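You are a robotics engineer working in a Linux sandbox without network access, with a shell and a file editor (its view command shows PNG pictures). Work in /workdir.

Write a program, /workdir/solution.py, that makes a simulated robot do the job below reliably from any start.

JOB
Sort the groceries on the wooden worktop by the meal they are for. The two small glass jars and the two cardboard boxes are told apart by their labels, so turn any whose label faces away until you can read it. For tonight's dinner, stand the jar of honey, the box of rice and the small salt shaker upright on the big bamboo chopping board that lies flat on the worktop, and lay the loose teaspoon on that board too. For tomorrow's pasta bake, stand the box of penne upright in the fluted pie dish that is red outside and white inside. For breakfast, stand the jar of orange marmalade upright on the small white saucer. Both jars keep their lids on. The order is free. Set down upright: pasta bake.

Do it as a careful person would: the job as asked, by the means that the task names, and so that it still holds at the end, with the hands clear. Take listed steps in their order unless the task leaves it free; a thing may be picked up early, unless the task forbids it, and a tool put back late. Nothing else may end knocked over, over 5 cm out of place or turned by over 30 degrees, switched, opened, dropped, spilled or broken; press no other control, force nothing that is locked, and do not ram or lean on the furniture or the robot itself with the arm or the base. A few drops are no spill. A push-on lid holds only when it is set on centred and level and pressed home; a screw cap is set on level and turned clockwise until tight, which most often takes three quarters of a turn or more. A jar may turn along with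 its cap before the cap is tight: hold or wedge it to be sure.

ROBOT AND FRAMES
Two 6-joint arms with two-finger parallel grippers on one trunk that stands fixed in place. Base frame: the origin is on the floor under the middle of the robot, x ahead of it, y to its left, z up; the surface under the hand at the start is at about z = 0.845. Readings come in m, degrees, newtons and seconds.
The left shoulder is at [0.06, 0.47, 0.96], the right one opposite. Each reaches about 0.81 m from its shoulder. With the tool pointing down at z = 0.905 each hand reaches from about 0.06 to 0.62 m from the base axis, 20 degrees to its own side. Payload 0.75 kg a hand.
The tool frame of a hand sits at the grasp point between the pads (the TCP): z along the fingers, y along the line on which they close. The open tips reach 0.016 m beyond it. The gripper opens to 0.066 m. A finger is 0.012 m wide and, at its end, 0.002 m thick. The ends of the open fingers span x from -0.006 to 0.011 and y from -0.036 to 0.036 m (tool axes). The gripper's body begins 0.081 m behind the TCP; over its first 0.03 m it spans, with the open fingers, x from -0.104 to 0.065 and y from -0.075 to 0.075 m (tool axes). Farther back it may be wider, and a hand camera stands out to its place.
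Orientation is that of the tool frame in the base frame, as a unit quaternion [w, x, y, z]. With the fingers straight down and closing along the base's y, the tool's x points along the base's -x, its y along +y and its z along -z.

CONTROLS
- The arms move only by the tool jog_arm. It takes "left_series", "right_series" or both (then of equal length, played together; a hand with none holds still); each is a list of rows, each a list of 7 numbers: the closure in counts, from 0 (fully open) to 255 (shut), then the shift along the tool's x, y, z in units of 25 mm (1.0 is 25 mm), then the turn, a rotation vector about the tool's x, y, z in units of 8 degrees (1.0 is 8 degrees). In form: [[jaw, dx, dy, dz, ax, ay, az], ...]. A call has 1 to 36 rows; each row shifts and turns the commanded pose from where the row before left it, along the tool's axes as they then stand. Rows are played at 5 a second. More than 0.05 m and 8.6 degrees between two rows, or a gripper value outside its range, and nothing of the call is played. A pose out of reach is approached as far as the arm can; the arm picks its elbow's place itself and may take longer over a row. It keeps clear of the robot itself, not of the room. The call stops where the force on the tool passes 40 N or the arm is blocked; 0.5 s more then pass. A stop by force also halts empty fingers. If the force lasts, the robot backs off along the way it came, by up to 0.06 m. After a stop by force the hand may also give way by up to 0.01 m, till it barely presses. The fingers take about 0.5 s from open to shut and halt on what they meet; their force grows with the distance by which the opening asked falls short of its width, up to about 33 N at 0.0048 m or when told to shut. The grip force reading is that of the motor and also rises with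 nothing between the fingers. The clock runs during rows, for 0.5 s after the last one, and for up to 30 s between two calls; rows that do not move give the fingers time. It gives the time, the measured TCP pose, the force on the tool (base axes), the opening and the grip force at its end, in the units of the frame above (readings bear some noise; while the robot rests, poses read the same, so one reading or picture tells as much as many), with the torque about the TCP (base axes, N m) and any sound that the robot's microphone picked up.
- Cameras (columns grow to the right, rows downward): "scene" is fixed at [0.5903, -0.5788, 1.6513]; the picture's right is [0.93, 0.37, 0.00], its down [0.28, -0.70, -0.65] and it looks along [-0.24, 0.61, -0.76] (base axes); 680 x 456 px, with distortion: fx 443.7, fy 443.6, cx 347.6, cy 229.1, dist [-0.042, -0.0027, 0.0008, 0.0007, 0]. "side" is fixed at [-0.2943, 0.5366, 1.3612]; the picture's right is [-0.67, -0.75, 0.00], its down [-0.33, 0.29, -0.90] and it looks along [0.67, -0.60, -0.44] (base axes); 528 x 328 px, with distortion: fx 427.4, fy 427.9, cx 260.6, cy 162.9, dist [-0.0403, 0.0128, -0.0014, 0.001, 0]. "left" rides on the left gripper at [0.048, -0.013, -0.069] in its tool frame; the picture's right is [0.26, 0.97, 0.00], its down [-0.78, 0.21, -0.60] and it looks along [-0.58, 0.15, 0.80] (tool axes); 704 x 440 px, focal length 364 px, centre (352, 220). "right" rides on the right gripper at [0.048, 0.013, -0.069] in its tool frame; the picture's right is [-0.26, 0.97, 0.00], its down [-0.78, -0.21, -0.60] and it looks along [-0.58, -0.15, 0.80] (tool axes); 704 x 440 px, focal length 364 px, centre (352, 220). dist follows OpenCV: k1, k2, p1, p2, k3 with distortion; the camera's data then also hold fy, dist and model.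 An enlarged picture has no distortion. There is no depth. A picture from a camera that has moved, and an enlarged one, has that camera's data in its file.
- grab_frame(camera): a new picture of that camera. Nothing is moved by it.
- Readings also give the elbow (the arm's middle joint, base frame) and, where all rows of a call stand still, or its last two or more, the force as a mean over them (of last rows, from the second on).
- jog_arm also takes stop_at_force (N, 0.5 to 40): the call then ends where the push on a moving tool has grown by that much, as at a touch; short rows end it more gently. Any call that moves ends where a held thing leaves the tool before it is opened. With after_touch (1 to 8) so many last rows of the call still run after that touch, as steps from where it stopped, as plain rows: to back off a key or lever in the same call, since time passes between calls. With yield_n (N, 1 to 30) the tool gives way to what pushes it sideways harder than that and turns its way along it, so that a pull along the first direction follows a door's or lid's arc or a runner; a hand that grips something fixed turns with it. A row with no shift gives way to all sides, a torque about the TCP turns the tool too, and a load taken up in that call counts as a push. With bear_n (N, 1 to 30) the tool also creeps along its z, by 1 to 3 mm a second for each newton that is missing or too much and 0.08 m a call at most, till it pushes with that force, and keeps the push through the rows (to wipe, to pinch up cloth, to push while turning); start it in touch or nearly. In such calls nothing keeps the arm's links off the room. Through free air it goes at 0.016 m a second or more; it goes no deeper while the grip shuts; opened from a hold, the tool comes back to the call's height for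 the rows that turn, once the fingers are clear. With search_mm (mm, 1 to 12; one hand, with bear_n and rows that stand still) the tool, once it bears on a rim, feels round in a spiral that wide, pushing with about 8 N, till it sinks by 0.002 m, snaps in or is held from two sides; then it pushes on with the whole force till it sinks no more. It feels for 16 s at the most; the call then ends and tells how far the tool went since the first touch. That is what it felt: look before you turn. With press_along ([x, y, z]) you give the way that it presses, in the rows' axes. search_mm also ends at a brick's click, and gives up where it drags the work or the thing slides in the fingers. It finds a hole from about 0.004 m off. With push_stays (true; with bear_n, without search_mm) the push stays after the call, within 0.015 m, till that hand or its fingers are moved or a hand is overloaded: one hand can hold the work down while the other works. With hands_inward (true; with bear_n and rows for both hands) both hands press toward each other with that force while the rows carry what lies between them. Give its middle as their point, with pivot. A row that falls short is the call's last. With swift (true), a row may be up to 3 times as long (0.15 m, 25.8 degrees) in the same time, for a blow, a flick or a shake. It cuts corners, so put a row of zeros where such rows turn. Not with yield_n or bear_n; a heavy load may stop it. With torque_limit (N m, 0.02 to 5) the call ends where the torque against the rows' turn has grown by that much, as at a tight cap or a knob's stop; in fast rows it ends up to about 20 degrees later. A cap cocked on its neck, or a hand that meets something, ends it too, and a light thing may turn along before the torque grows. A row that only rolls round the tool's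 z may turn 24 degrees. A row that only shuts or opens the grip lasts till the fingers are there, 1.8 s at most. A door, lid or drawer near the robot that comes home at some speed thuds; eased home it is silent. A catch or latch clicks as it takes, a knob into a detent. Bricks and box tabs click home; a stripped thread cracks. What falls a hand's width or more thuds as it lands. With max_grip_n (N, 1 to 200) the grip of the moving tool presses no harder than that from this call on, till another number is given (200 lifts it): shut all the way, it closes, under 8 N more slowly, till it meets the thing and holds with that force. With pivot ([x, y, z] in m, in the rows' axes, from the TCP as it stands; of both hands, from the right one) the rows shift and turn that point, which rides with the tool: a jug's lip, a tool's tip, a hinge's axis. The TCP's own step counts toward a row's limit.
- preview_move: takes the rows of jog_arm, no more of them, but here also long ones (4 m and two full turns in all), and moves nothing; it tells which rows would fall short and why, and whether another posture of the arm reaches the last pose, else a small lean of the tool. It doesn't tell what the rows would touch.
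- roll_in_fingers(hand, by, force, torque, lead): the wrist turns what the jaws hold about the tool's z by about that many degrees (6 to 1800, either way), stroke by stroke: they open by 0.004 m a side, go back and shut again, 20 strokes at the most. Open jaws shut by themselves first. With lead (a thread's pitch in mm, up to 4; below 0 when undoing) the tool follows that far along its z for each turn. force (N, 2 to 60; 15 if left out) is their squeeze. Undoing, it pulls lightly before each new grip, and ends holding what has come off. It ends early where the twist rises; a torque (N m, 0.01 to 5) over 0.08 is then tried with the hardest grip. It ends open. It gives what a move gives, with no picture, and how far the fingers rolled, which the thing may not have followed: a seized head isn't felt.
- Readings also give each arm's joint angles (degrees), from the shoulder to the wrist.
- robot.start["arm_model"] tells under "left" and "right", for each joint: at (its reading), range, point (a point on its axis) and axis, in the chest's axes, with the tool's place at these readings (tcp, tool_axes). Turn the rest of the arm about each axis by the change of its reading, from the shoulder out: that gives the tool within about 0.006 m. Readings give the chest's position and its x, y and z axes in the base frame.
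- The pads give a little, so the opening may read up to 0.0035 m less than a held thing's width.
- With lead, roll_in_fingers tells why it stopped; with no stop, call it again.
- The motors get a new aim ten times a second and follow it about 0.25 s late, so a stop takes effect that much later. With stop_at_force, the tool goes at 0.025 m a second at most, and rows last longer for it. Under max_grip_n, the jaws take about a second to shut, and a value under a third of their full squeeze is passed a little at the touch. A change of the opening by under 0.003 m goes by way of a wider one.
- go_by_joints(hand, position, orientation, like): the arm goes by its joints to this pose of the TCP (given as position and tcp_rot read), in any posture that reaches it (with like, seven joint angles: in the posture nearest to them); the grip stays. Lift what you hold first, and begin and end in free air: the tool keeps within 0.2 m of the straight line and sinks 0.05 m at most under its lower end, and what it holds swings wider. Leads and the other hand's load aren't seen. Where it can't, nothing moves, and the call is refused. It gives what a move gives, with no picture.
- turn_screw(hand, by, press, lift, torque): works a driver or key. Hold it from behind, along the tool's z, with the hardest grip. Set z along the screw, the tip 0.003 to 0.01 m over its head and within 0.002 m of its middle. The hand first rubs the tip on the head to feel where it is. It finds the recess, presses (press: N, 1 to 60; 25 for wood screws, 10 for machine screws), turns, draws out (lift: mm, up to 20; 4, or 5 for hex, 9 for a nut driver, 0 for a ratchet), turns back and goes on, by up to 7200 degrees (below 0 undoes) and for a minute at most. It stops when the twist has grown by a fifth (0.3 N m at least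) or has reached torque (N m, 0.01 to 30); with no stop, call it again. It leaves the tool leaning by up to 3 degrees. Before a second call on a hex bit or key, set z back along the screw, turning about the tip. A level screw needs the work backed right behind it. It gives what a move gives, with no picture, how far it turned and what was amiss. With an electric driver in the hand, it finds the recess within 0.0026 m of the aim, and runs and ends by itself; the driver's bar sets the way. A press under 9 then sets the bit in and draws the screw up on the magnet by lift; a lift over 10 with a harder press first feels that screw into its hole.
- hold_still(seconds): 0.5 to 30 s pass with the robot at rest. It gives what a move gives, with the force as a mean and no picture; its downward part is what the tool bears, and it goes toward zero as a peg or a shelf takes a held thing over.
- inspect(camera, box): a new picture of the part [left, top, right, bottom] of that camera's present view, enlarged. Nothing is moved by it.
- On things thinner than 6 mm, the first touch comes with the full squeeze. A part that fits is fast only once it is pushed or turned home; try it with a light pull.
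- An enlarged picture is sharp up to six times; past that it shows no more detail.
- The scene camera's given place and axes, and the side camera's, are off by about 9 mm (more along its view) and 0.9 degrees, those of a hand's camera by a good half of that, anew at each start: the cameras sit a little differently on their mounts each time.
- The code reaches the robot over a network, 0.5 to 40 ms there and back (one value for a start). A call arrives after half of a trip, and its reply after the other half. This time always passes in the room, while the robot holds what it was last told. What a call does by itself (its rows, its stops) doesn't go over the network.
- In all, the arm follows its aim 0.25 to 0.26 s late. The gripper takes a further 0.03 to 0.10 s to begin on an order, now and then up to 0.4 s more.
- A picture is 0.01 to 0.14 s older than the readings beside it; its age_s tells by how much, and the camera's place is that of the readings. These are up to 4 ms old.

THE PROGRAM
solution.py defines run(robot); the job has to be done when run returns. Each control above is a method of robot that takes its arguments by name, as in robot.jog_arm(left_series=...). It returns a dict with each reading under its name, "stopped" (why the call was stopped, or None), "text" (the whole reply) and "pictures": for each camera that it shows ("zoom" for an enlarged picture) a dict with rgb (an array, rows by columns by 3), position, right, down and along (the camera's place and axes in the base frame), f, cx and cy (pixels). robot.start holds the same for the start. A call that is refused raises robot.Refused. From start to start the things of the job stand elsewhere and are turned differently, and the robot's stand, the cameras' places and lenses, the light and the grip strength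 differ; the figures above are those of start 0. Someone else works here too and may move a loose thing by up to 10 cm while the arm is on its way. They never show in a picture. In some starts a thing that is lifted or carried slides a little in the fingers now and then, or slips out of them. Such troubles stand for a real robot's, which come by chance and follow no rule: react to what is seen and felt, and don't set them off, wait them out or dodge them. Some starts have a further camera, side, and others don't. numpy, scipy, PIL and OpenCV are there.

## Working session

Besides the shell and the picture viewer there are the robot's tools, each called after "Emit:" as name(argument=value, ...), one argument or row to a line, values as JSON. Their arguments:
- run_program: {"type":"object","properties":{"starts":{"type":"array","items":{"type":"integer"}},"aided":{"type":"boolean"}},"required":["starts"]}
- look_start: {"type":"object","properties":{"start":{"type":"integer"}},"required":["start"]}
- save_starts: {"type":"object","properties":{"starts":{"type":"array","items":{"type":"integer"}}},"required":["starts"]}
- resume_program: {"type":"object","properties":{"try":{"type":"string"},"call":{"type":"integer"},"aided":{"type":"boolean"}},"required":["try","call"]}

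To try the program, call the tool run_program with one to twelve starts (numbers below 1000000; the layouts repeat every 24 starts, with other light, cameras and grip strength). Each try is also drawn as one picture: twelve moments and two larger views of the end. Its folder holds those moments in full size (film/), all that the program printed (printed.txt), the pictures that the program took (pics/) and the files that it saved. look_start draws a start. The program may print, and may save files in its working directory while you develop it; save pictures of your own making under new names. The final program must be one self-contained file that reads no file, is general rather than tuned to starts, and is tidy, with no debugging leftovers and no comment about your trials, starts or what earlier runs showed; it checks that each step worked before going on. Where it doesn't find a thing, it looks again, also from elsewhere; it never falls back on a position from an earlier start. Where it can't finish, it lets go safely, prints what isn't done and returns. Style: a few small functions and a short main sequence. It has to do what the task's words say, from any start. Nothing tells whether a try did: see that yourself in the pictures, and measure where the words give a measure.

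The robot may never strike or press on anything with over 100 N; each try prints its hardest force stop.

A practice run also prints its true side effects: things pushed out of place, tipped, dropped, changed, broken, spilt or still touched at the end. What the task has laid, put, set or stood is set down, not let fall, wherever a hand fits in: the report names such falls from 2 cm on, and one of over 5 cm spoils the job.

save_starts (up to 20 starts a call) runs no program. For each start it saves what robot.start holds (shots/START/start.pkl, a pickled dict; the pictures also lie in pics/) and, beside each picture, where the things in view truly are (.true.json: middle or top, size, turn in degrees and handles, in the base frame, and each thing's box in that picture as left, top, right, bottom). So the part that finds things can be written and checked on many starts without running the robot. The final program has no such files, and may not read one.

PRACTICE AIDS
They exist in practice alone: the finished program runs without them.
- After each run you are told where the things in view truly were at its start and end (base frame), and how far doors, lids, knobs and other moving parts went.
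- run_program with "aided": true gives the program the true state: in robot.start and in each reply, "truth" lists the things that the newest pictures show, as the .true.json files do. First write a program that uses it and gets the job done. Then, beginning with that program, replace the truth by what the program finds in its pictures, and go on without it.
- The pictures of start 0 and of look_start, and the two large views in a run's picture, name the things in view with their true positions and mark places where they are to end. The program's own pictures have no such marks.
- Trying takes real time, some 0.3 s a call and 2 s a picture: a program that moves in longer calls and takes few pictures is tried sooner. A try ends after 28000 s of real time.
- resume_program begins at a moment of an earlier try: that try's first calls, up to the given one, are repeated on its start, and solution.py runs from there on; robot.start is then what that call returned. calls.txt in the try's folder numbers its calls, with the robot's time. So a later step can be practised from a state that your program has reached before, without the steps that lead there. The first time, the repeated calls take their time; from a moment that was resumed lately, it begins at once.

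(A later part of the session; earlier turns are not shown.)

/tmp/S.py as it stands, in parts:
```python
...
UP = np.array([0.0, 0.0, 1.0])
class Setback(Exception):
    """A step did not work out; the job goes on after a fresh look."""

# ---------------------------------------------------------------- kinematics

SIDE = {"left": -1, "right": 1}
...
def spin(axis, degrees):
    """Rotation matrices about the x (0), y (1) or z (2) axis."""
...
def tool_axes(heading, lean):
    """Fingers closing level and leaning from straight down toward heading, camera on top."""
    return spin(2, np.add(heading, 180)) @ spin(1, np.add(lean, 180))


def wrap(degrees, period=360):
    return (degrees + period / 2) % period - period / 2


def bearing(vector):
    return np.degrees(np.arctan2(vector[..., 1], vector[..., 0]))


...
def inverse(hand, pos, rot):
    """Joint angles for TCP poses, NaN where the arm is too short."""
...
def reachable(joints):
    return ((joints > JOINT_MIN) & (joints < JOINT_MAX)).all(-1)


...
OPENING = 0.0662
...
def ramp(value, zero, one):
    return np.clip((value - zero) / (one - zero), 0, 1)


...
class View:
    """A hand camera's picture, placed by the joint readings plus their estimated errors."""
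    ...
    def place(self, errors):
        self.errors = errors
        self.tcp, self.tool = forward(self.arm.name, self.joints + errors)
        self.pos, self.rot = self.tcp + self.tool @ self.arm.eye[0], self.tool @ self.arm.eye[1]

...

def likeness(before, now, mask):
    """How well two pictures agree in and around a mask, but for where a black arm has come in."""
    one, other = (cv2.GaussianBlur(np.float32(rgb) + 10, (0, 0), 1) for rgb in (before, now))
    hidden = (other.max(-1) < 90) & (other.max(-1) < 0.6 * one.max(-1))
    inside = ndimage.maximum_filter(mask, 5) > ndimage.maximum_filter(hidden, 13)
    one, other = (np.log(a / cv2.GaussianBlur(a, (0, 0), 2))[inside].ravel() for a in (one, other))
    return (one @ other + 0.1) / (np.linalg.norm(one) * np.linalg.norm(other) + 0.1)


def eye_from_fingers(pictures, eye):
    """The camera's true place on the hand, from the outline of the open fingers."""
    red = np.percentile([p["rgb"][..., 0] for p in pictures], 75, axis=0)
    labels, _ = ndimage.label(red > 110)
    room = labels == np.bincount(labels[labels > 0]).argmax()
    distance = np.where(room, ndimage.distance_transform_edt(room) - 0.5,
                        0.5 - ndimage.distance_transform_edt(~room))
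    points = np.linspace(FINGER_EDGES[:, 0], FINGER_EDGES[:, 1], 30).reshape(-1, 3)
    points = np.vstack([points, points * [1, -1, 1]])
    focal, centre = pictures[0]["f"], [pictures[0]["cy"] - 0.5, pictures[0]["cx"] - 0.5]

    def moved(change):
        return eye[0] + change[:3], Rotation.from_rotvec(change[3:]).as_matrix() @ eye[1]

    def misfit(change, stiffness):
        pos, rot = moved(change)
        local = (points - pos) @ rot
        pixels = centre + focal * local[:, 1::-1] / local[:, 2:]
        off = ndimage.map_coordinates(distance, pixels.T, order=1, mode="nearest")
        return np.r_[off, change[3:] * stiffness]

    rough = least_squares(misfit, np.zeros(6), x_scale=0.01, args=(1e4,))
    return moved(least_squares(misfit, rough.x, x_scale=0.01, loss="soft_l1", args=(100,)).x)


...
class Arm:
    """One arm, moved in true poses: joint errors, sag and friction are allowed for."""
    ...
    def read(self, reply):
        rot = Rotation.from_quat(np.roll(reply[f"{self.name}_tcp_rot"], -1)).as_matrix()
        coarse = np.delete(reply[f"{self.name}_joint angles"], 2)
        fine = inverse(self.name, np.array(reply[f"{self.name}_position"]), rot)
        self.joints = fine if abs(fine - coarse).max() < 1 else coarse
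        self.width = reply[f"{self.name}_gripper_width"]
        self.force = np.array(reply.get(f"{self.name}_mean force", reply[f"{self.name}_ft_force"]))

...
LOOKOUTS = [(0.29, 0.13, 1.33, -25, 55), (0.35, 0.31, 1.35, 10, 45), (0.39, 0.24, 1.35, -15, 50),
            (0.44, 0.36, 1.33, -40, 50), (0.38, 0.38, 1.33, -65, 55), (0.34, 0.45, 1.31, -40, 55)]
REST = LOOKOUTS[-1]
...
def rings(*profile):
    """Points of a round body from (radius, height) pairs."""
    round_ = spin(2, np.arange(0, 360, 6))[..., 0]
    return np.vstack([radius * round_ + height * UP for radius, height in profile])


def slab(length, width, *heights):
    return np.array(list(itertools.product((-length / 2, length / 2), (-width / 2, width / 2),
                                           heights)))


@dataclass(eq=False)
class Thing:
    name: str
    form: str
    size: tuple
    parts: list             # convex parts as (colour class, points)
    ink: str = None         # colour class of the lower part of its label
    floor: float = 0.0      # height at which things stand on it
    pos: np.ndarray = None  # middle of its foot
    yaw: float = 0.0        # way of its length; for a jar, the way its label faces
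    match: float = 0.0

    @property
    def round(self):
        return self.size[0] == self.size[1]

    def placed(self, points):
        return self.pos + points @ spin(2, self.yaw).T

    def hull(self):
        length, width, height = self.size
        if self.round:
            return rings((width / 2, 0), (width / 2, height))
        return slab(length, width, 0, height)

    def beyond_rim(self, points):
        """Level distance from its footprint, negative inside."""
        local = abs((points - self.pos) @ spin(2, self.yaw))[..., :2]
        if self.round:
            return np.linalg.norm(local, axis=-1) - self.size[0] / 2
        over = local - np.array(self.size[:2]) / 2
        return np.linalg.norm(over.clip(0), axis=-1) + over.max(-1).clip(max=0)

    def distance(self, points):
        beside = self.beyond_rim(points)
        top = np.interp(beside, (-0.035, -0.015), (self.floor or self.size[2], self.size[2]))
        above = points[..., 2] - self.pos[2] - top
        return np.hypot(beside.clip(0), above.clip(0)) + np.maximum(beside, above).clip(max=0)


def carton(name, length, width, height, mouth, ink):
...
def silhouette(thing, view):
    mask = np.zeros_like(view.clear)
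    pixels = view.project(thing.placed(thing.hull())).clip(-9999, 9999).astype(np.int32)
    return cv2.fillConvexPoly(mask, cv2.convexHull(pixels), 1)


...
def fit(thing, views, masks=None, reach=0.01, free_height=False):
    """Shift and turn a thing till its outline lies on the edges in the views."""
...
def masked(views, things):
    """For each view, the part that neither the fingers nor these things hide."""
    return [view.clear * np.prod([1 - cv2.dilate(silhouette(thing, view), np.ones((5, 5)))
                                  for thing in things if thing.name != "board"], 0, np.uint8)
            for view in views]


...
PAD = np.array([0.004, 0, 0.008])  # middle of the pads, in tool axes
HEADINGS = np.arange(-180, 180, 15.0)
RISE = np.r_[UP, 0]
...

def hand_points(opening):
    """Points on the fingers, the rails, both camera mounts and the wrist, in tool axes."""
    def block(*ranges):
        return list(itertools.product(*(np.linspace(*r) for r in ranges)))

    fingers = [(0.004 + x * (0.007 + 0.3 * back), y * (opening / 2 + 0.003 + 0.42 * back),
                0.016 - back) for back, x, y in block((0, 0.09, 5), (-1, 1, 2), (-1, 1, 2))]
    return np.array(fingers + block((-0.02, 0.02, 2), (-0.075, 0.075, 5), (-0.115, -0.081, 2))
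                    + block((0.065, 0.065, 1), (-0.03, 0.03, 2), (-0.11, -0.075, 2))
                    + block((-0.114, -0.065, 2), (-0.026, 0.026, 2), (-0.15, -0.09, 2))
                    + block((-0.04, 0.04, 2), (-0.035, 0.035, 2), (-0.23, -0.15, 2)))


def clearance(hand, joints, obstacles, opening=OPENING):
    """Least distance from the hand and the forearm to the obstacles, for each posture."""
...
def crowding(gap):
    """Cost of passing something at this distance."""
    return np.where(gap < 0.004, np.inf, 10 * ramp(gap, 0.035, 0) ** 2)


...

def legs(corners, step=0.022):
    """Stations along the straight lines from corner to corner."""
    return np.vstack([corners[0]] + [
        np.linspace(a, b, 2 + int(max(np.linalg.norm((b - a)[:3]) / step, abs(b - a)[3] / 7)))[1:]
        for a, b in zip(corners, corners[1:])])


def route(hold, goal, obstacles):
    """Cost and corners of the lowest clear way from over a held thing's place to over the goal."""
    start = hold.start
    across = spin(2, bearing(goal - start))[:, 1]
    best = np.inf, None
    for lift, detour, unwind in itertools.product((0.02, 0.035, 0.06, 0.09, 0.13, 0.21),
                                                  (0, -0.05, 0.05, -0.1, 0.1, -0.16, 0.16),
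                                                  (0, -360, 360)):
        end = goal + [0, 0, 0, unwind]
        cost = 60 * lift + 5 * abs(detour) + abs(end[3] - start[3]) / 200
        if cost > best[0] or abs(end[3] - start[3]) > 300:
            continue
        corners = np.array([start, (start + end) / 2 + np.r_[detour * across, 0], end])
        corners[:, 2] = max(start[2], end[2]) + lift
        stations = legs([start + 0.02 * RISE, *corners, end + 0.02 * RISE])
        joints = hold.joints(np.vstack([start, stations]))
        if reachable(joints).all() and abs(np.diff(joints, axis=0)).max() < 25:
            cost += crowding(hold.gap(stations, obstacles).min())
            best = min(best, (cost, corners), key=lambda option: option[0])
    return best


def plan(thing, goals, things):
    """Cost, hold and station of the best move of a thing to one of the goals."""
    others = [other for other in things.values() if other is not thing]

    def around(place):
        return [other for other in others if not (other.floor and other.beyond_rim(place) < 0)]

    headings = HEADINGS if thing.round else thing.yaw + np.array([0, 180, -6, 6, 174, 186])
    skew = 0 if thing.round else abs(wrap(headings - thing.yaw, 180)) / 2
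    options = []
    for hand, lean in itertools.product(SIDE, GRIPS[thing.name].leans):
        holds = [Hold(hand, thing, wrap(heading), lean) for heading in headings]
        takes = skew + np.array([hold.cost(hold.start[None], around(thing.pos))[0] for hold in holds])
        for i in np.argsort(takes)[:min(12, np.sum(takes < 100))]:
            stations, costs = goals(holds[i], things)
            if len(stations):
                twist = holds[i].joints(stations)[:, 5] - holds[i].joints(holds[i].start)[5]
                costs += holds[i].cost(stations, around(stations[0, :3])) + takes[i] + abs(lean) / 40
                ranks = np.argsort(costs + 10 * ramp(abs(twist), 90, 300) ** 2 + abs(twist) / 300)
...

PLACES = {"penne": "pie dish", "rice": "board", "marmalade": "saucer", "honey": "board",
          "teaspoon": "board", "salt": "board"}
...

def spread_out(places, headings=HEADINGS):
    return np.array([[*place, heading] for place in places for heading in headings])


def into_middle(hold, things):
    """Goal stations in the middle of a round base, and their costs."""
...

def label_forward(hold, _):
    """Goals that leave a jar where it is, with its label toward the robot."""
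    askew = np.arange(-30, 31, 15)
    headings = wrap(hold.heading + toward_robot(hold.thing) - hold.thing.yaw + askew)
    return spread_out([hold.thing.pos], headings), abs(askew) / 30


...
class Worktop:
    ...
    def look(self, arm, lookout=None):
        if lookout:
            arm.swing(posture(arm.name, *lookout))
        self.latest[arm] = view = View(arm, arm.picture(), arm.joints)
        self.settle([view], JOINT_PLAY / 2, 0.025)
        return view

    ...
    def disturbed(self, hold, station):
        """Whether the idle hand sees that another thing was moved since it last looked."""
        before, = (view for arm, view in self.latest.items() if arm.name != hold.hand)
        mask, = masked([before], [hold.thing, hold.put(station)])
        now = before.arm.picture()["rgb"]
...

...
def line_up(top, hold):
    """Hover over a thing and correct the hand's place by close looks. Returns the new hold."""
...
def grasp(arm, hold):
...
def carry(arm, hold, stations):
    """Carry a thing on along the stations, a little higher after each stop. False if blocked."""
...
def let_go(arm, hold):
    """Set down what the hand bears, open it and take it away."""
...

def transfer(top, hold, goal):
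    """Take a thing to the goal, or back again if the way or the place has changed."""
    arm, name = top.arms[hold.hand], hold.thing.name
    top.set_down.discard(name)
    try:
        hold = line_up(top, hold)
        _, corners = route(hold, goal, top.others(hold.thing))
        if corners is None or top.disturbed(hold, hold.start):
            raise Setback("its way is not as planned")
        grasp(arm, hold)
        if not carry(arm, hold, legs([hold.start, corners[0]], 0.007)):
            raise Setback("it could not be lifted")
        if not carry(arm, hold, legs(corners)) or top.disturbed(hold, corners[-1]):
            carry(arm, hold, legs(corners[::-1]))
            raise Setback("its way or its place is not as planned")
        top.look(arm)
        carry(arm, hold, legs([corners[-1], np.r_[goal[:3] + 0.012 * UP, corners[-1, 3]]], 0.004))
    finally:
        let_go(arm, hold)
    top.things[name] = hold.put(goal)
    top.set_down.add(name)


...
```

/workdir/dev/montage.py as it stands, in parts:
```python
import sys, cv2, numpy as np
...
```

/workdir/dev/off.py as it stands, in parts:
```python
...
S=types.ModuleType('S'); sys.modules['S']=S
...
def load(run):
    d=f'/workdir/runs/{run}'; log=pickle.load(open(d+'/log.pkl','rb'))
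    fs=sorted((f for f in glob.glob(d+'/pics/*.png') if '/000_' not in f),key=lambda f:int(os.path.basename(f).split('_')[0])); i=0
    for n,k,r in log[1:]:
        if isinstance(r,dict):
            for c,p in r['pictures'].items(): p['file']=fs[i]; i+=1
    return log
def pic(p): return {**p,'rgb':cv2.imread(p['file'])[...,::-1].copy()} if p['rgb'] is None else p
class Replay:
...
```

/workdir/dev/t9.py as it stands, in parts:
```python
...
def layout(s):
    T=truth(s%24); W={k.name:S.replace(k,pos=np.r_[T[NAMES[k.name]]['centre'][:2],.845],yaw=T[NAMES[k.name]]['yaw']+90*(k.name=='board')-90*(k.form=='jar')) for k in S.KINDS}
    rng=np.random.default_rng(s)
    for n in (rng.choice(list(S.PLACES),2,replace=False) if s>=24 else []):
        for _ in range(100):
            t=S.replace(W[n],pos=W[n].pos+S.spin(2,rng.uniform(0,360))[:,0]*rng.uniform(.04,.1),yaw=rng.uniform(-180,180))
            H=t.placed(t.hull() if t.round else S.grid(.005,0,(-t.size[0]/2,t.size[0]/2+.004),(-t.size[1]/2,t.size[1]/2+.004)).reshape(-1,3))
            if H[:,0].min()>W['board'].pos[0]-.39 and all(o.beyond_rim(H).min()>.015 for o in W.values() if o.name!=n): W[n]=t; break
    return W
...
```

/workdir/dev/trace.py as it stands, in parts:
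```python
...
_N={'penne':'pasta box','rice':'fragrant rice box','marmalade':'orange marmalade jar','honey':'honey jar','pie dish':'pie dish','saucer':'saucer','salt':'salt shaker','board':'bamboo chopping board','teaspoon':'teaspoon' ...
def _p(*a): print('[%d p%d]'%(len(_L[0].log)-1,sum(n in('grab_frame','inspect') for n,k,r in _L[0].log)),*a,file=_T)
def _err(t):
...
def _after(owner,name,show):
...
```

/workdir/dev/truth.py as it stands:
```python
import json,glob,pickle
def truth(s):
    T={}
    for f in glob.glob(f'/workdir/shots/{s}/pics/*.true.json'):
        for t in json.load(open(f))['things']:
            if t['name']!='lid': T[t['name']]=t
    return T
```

View /workdir/runs/015_start11/film.png

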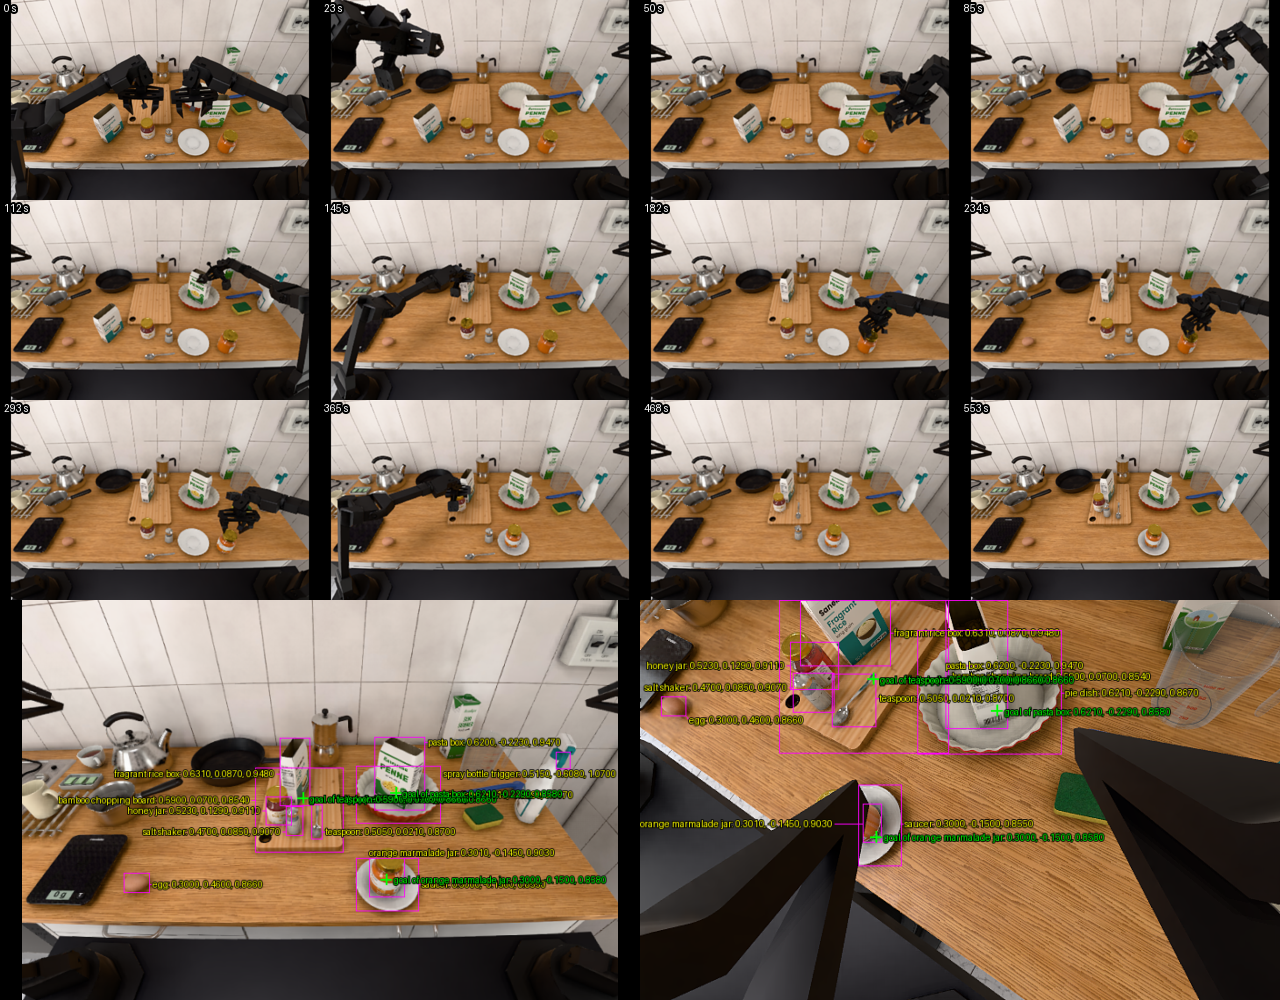

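```bash
cd /workdir && python3 - <<'E'
def sub(p,pairs):
    s=open(p).read()
    for a,b in pairs:
        assert s.count(a)==1,(s.count(a),a)
        s=s.replace(a,b)
    open(p,'w').write(s)
def cut(p,a,b,new):
    s=open(p).read(); i=s.index(a); k=s.index(b,i) if b else len(s); open(p,'w').write(s[:i]+new+s[k:])
open('/workdir/dev/ed.py','w').write('''A,B,C,D=('/workdir/src/%s.py'%n for n in ('a_core','b_things','c_plan','d_job'))
def sub(p,*pairs):
    s=open(p).read()
    for a,b in zip(pairs[::2],pairs[1::2]):
        assert s.count(a)==1,(s.count(a),a)
        s=s.replace(a,b)
    open(p,'w').write(s)
def cut(p,a,b,new):
    s=open(p).read(); i=s.index(a); k=s.index(b,i) if b else len(s); open(p,'w').write(s[:i]+new+s[k:])
''')
E
PYTHONPATH=dev python3 - <<'E'
from ed import *
cut(C,'@dataclass\nclass Grip','def hand_points','''@dataclass
class Grip:
    height: float  # of the pads over the thing's foot
    hover: float   # from how much higher the hand comes down
    lift: float    # room under the carried thing, which may slide down in the fingers
    leans: tuple
    width: tuple   # least and greatest opening with the thing in hand
    mass: float
    opening: float = OPENING
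    shifts: tuple = (0,)  # of the pads along the thing


GRIPS = {
    "penne": Grip(0.152, 0.06, 0.028, (40, 50, 58, 66), (0.042, 0.062), 0.45),
    "rice": Grip(0.135, 0.06, 0.028, (20, 30, 40, 50, 58), (0.035, 0.054), 0.5),
    "marmalade": Grip(0.098, 0.025, 0.018, (0, 15, 30, 40), (0.054, 0.064), 0.4),
    "honey": Grip(0.091, 0.025, 0.018, (0, 15, 30, 40, 50), (0.053, 0.063), 0.4),
    "salt": Grip(0.06, 0.045, 0.028, (0, 15, 30, 40, 50), (0.024, 0.045), 0.1),
    "teaspoon": Grip(0.009, 0.035, 0.018, (-30, -15, 0, 15, 30), (0.0005, 0.015), 0.02,
                     0.026, (0, 0.015, -0.03)),
}


''')
cut(C,'@dataclass\nclass Hold','def legs','''@dataclass
class Hold:
    """A way of holding a thing. Its stations are x, y, z of the thing's foot and a heading."""
    hand: str
    thing: Thing
    heading: float
    lean: float
    shift: float

    @property
    def grip(self):
        return GRIPS[self.thing.name]

    @property
    def start(self):
        return np.r_[self.thing.pos, self.heading]

    def turned(self, stations):
        return spin(2, self.thing.yaw + stations[..., 3] - self.heading)

    def put(self, station):
        """The thing as it stands at a station."""
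        return replace(self.thing, pos=station[:3].copy(),
                       yaw=self.thing.yaw + station[3] - self.heading)

    def pose(self, stations, rise=0.0):
        rot = tool_axes(stations[..., 3], self.lean)
        pads = stations[..., :3] + self.turned(stations) @ [self.shift, 0, self.grip.height]
        return pads + rise * UP - rot @ PAD, rot

    def joints(self, stations, rise=0.0):
        return inverse(self.hand, *self.pose(stations, rise))

    def foot(self, stations):
        """Points around the thing's foot."""
        length, width, _ = self.thing.size
        rim = (rings((width / 2, 0))[::5] if self.thing.round else
               np.vstack([slab(part * length, width, 0) for part in (1, 0.6, 0.2)]))
        return stations[..., None, :3] + rim @ np.swapaxes(self.turned(stations), -1, -2)

    def room(self, stations, obstacles):
        """Least distance from the thing to the obstacles."""
        foot = self.foot(stations)
        return np.min([other.distance(foot).min(-1) for other in obstacles], 0, initial=1)

    def cost(self, stations, obstacles):
        """Cost for the hand of taking or leaving the thing at each station."""
        joints, hover = self.joints(stations), self.joints(stations, self.grip.hover + 0.01)
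        gap = clearance(self.hand, np.array([joints, hover]), obstacles, self.grip.opening).min(0)
        gap[abs(hover - joints).max(-1) > 40] = -1
        wrist_ahead = -tool_axes(stations[..., 3], self.lean)[..., 0, 2]
        return np.fmin(
            crowding(gap) + 20 * ramp(wrist_ahead, 0.1, 0.6) + 6 * ramp(hover[..., 2], 60, 28) ** 2
            + ramp(joints[..., 4], 30, 8) + ramp(abs(joints[..., 5]), 155, 171), np.inf)


def around(place, things):
    """These things, but for a base under that place."""
    return [thing for thing in things if not (thing.floor and thing.beyond_rim(place) < 0)]


def sidestep(hold, obstacles):
    """The nearest station just off the ground from which a thing rises clear of its neighbours."""
    shifts = rings((0, 0.004), (0.012, 0.004), (0.024, 0.004))[::5]
    stations = spread_out(hold.thing.pos + shifts, [hold.heading])
    room = hold.room(stations - 0.03 * RISE, around(hold.thing.pos, obstacles))
    return stations[np.minimum(room, 0.01).argmax()]


def spread_out(places, headings=HEADINGS):
    return np.c_[np.repeat(places, len(headings), 0), np.tile(headings, len(places))]


''')
cut(C,'def route(','PLACES =','''def route(hold, goal, obstacles):
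    """Cost and corners of the lowest clear way to the goal: aside, up, across and down."""
    start, lift = sidestep(hold, obstacles), hold.grip.lift
    across = spin(2, bearing(goal - start))[:, 1]
    best = np.inf, None
    for extra, detour, unwind in itertools.product((0, 0.012, 0.037, 0.07, 0.11, 0.19),
                                                   (0, -0.05, 0.05, -0.1, 0.1, -0.16, 0.16),
                                                   (0, -360, 360)):
        end = goal + [0, 0, 0, unwind]
        cost = 60 * extra + 5 * abs(detour) + abs(end[3] - start[3]) / 200
        if cost > best[0] or abs(end[3] - start[3]) > 300:
            continue
        corners = np.array([start, start, (start + end) / 2 + np.r_[detour * across, 0], end, end])
        corners[1:4, 2] = max(hold.thing.pos[2], end[2]) + lift + extra
        stations = legs(corners + np.outer([lift, 0, 0, 0, lift], RISE))
        joints = hold.joints(np.vstack([hold.start, stations]))
        if reachable(joints).all() and abs(np.diff(joints, axis=0)).max() < 25:
            cost += crowding(min(clearance(hold.hand, joints[1:], obstacles, hold.grip.width[1]).min(),
                                 hold.room(stations - (lift - 0.018) * RISE, obstacles).min()) + 0.004)
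            best = min(best, (cost, corners), key=lambda option: option[0])
    return best


def plan(thing, goals, things):
    """Cost, hold and station of the best move of a thing to one of the goals."""
    grip, others = GRIPS[thing.name], [other for other in things.values() if other is not thing]
    headings = HEADINGS if thing.round else wrap(thing.yaw + np.array([0, 180, -6, 6, 174, 186]))
    skew = 0 if thing.round else abs(wrap(headings - thing.yaw, 180))
    options = []
    for hand, lean, shift in itertools.product(SIDE, grip.leans, grip.shifts):
        takes = skew / 2 + abs(lean) / 40 + 200 * abs(shift) + Hold(
            hand, thing, headings, lean, shift).cost(spread_out([thing.pos], headings),
                                                     around(thing.pos, others))
        for i in np.argsort(takes)[:min(12, np.sum(takes < 100))]:
            hold = Hold(hand, thing, headings[i], lean, shift)
            options += [(takes[i] + cost, hold, goal) for cost, goal in endings(hold, goals, things)]
    best = np.inf, None, None
    for cost, hold, goal in sorted(options, key=lambda option: option[0])[:100]:
        if cost + 1.3 < best[0]:
            cost += route(hold, goal, others)[0]
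            best = min(best, (cost, hold, goal), key=lambda option: option[0])
    return best


def endings(hold, goals, things):
    """The three most promising goals for a hold, each after its cost."""
    stations, costs = goals(hold, things)
    if not len(stations):
        return []
    beside = around(stations[0, :3], [other for other in things.values() if other is not hold.thing])
    costs += hold.cost(stations, beside) + crowding(hold.room(stations, beside) + 0.004)
    twist = abs(hold.joints(stations)[:, 5] - hold.joints(hold.start)[5])
    ranks = np.argsort(costs + 10 * ramp(twist, 90, 300) ** 2 + twist / 300)
    return [(costs[k], stations[k]) for k in ranks[:3] if costs[k] < 100]


''')
sub(C,'''def spread_out(places, headings=HEADINGS):
    return np.array([[*place, heading] for place in places for heading in headings])


''','','''def label_forward(hold, _):''','''def label_forward(hold, things):''',
'''    return spread_out([hold.thing.pos], headings), abs(askew) / 30''','''    place = sidestep(hold, [other for other in things.values() if other is not hold.thing])
    return spread_out([[*place[:2], hold.thing.pos[2]]], headings), abs(askew) / 30''')
sub(A,'(0.34, 0.45, 1.31, -40, 55)]','(0.29, 0.43, 1.35, -57, 69)]')
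cut(A,'def likeness','def eye_from','''def likeness(before, now, mask):
    """How well two pictures agree in and around a mask, but for where a black arm has come in."""
    one, other = (cv2.GaussianBlur(np.float32(rgb) + 10, (0, 0), 1) for rgb in (before, now))
    hidden = (other.max(-1) < 90) & (other.max(-1) < 0.6 * ndimage.minimum_filter(one.max(-1), 7))
    rows, columns = np.nonzero(ndimage.maximum_filter(mask, 5) > ndimage.maximum_filter(hidden, 19))
    one, other = (np.log(a / cv2.GaussianBlur(a, (0, 0), 2)) for a in (one, other))
    one, other = one[rows, columns].ravel(), np.pad(other, [(4, 4), (4, 4), (0, 0)])
    shifted = (other[rows + down, columns + right].ravel() for down, right in np.ndindex(9, 9))
    return max((one @ a + 0.3) / (np.linalg.norm(one) * np.linalg.norm(a) + 0.3) for a in shifted)


''')
cut(D,'def transfer','# ------','''def sunk(top, hold, station):
    """How far a held thing hangs below its station, as it may have slid down in the fingers."""
    seen = fit(hold.put(station), [top.look(top.arms[hold.hand])], reach=0.012, free_height=True)
    return np.clip(station[2] - seen.pos[2] - 0.002, 0, 0.02) * RISE


def transfer(top, hold, goal):
    """Take a thing to the goal, or back again if its way or its place has changed."""
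    arm, name = top.arms[hold.hand], hold.thing.name
    top.set_down.discard(name)
    try:
        hold = line_up(top, hold)
        _, corners = route(hold, goal, top.others(hold.thing))
        if corners is None or top.disturbed(hold, hold.start):
            raise Setback("its way is not as planned")
        grasp(arm, hold)
        if not carry(arm, hold, legs([hold.start, *corners[:2]], 0.007)):
            raise Setback("it could not be lifted")
        across = corners[1:4] + sunk(top, hold, corners[1])
        if not carry(arm, hold, legs([corners[1], *across])) or top.disturbed(hold, corners[3]):
            carry(arm, hold, legs(across[::-1]))
            raise Setback("its way or its place is not as planned")
        nearly_down = corners[4] + 0.012 * RISE + sunk(top, hold, across[-1])
        carry(arm, hold, legs([across[-1], nearly_down], 0.004))
    finally:
        let_go(arm, hold)
    top.things[name] = hold.put(goal)
    top.set_down.add(name)


''')
sub('/workdir/dev/t9.py','for o in W.values() if o.name!=n): W[n]=t','for o in W.values() if o.name!=n): W[n]=t',"o.beyond_rim(H).min()>.015","o.beyond_rim(H).min()>(-.012 if n=='teaspoon' and o.round and o.floor else .004)")
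s=open('/workdir/dev/trace.py').read()+"_after(globals(),'sunk',lambda r,top,h,st:_p('  SUNK %.0f'%(r[2]*1e3),_L[0].truth and [_L[0].truth[_N[h.thing.name]].get(k) for k in ('tilt','foot_top_z')],'%.3f'%st[2]))\n"
open('/workdir/dev/trace.py','w').write(s)
E
cat > dev/like.py <<'E'
from off import *
K={k.name:k for k in S.KINDS}; S.View.read_grain=lambda s:None
lo=[];mv=[]
for run in sys.argv[1:]:
    log=load(run); rb=Replay.__new__(Replay); rb.start=log[0][2]; last={}; o=[]
    for i,(n,k,r) in enumerate(log):
        if n!='grab_frame': continue
        (h,p),=r['pictures'].items()
        if 'check' not in r: last[h]=p; continue
        d=r['check']; arm=S.Arm(rb,h); arm.eye,arm.errors,arm.width=d['eye'],d['errors'],d['width']; v=S.View(arm,pic(last[h]),d['q'])
        held=[S.replace(K[n],pos=p_,yaw=y) for n,p_,y in d['held']]; m,=S.masked([v],held); now=pic(p)['rgb']
        L={n:S.likeness(v.rgb,now,m*S.silhouette(S.replace(K[n],pos=a,yaw=y),v)) for n,(a,y) in d['things'].items() if n!=held[0].name}
        n=min(L,key=L.get); o.append('%d:%s %.2f'%(i,n[:4],L[n]))
        if np.linalg.norm(held[0].pos-held[1].pos)>.05: mv.append('%s %.2f'%(held[0].name[:4],S.likeness(v.rgb,now,S.masked([v],held[1:])[0]*S.silhouette(held[0],v))))
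    print(run,*o)
print('really moved:',*mv)
E
cd dev; time python3 like.py 015_start{6,7,11,15,16,17}; OMP_NUM_THREADS=1 OPENBLAS_NUM_THREADS=1 timeout 450 python3 t9.py $(seq 0 23) | cut -c1-170
```

```text
015_start6 64:hone 0.93 70:salt 0.77 110:hone 0.86 116:hone 0.88 160:rice 0.94 166:salt 0.92 237:teas 0.92 243:teas 0.91 291:teas 0.91 297:rice 0.92 373:salt 0.94 379:salt 0.92 424:marm 0.89 430:teas 0.86
015_start7 67:teas 0.89 73:teas 0.87 117:hone 0.92 123:hone 0.95 164:hone 0.93 170:hone 0.90 243:teas 0.93 249:hone 0.91 296:salt 0.92 302:salt 0.94 382:marm 0.91 388:marm 0.96 435:penn 0.96 441:hone 0.94 490:marm 0.91 496:teas 0.88
015_start11 64:hone 0.94 70:hone 0.94 97:salt 0.90 103:salt 0.81 130:teas 0.94 172:teas 0.91 178:hone 0.92 219:teas 0.98 225:teas 0.93 256:salt 0.79 262:salt 0.85 289:salt 0.85 295:salt 0.82 321:marm 0.97 358:marm 0.85 364:teas 0.71
015_start15 64:teas 0.90 70:hone 0.91 114:penn 0.93 120:marm 0.91 166:hone 0.92 172:salt 0.90 244:rice 0.91 250:rice 0.89 300:salt 0.95 306:salt 0.90 350:salt 0.92 356:marm 0.94 406:marm 0.92 412:teas 0.80
015_start16 67:teas 0.75 73:salt 0.72 98:teas 0.80 104:teas 0.89 136:hone 0.95 142:teas 0.87 172:marm 0.91 178:teas 0.87 207:salt 0.93 213:hone 0.93 242:hone 0.95 248:teas 0.92
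015_start17 65:salt 0.89 71:salt 0.80 114:teas 0.87 120:salt 0.89 167:teas 0.91 173:salt 0.92 221:teas 0.79 227:teas 0.81 303:teas 0.90 309:penn 0.92
really moved: penn 0.22 rice 0.21 marm 0.31 hone 0.12 teas 0.40 salt 0.41 penn 0.20 rice 0.12 marm 1.00 hone 0.17 teas 0.26 salt 0.51 penn 0.16 rice 0.11 marm 0.16 hone 0.04 teas 0.37 salt 0.22 penn 0.17 rice 0.28 marm 0.99 hone 0.31 teas 0.28 salt 0.22 penn 0.20 rice 0.37 marm 0.16 hone 0.09 teas 0.38 salt 0.37 penn 0.13 rice 0.44 marm 0.23 hone 0.11 salt 0.43
0 [0.59 0.22] p 5 r58 | r 3 l50 >-45 (5,0) | Tm 1 | m 2 r0 | h 2 l30 >-60 (-4,5) | t 3 l-15 >-90 (-12,-2) | s 3 l30 >0 (-2,-6) 20s
1 [0.59 0.22] p 6 r66 | r 3 l50 >0 (5,0) | m 2 r15 | Th 1 | h 2 l15 >-45 (-4,5) | t 2 l0 >90 (-14,-2) | s 4 l15 >-15 (-6,-6) 20s
2 [0.59 0.22] p 5 r50 | r 3 l50 >0 (5,0) | m 2 r15 | Th 0 | h 2 l15 >-45 (-4,5) | t 3 l-15 >-90 (-12,-2) | s 7 l30 >30 (-6,-6) 18s
3 [0.59 0.22] p 5 r66 | r 3 l50 >0 (5,0) | Tm 0 | m 2 r15 | h 3 l15 >-45 (-4,5) | t 3 l0 >90 (-14,-2) | s 3 l15 >-15 (-6,-6) 24s
4 [0.59 0.17] p 5 r50 | r 3 l50 >-15 (5,0) | Tm 1 | m 2 r0 | Th 3 | h 2 l30 >-60 (-4,5) | t 3 l0 >-90 (-14,-2) | s 6 l30 >-15 (-6,-6) 18s
5 [0.59 0.17] p 5 r50 | r 3 l50 >-45 (5,0) | m 2 r0 | Th 2 | h 2 l30 >-60 (-4,5) | t 9 l-30 >-165 (-8,-4) | s 3 l0 >-135 (-12,1) 20s
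6 [0.69 0.17] p 7 r66 | r 9 l58 >-15 (1,2) | Tm 1 | m 2 r15 | h 7 l30 >0 (-8,5) | t 11 l-30 >-180 (-8,-6) | HALF s 4 [0.34 0.09] | s 5 l30 >15 (-14,0) 17s
7 [0.59 0.17] p 5 r66 | r 4 l50 >-45 (5,0) | Tm 0 | m 2 r0 | Th 1 | h 2 l30 >0 (-4,5) | t 3 l0 >90 (-14,-2) | s 4 l30 >0 (-6,-6) 22s
8 [0.64 0.22] p 6 r66 | r 3 l58 >-30 (5,0) | Tm 1 | m 2 r0 | h 2 l30 >-60 (-4,5) | t 2 l0 >90 (-14,-2) | s 3 l30 >0 (-6,-6) 17s
9 [0.59 0.12] p 5 r40 | r 3 l58 >-45 (5,0) | m 2 r0 | Th 4 | h 2 l30 >0 (-4,5) | t 3 l0 >90 (-14,-2) | s 6 r40 >60 (-8,-6) 14s
10 [0.59 0.12] p 6 r66 | r 3 l58 >-15 (5,0) | Tm 1 | m 2 r0 | h 3 l30 >-15 (-4,5) | t 3 l0 >90 (-14,-2) | s 5 r40 >60 (-8,-6) 13s
11 [0.59 0.07] p 5 r40 | r 9 l50 >-15 (3,2) | Tm 1 | m 2 r0 | h 5 l30 >-15 (-6,5) | t 13 l-30 >-180 (-8,-4) | s 5 l15 >0 (-14,3) 19s
12 [0.59 0.17] p 5 r50 | r 3 l50 >-15 (5,0) | Tm 0 | m 2 r0 | h 3 l30 >0 (-4,5) | t 3 l0 >90 (-14,-2) | s 2 l30 >-15 (-6,-6) 16s
13 [0.59 0.22] p 5 r50 | r 3 l50 >-45 (5,0) | m 2 r15 | h 2 l30 >0 (-4,5) | t 2 l0 >90 (-14,-2) | s 3 l15 >-15 (-6,-6) 17s
14 [0.59 0.17] p 5 r58 | r 4 l50 >-15 (5,0) | m 2 r0 | Th 2 | h 2 l30 >0 (-4,5) | t 3 l0 >-90 (-14,-2) | s 3 l30 >-15 (-6,-6) 17s
15 [0.64 0.17] p 6 r58 | r 5 l58 >-30 (5,0) | Tm 1 | m 2 r0 | h 3 l30 >-60 (-4,5) | t 3 l0 >-90 (-14,-2) | s 3 l30 >-15 (-6,-6) 12s
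16 [0.59 0.17] p 5 r50 | r 3 l50 >-45 (5,0) | m 2 r0 | h 2 l30 >-60 (-4,5) | t 3 l0 >90 (-14,-2) | s 3 l30 >-15 (-6,-6) 14s
17 [0.64 0.22] p 6 r66 | r 4 l58 >-30 (5,0) | m 2 r15 | h 2 l30 >0 (-4,5) | t 2 l0 >90 (-14,-2) | s 6 l30 >-45 (-8,-6) 11s
18 [0.59 0.22] p 5 r66 | r 3 l50 >0 (5,0) | Tm 1 | m 2 r15 | Th 1 | h 2 l15 >-45 (-4,5) | t 2 l0 >90 (-14,-2) | s 3 l15 >-15 (-6,-6) 15s
19 [0.59 0.17] p 5 r50 | r 3 l50 >-15 (5,0) | Tm 1 | m 2 r0 | h 2 l30 >0 (-4,5) | t 7 l15 >90 (-14,-2) | s 3 l30 >0 (-4,-6) 15s
20 [0.59 0.17] p 5 r40 | r 3 l50 >-15 (5,0) | Tm 0 | m 2 r0 | h 3 l30 >0 (-4,5) | t 3 l0 >-90 (-14,-2) | s 4 l40 >-15 (-6,-6) 13s
21 [0.59 0.12] p 5 r50 | r 8 l58 >-45 (5,0) | m 2 r0 | h 3 l30 >-60 (-4,5) | t 4 l0 >90 (-14,-2) | s 3 l40 >-15 (-6,-6) 13s
22 [0.59 0.17] p 5 r66 | r 3 l50 >-15 (5,0) | Tm 0 | m 2 r0 | Th 5 | h 3 l30 >0 (-4,5) | t 3 l0 >90 (-14,-2) | s 3 l30 >-15 (-6,-6) 18s
23 [0.64 0.17] p 6 r66 | r 5 l58 >-30 (5,0) | Tm 0 | m 2 r0 | Th 4 | h 2 l30 >-60 (-4,5) | t 3 l0 >-90 (-14,-2) | s 4 l30 >-15 (-6,-6) 11s
real	0m56.549s
user	0m54.131s
sys	0m1.850s
```

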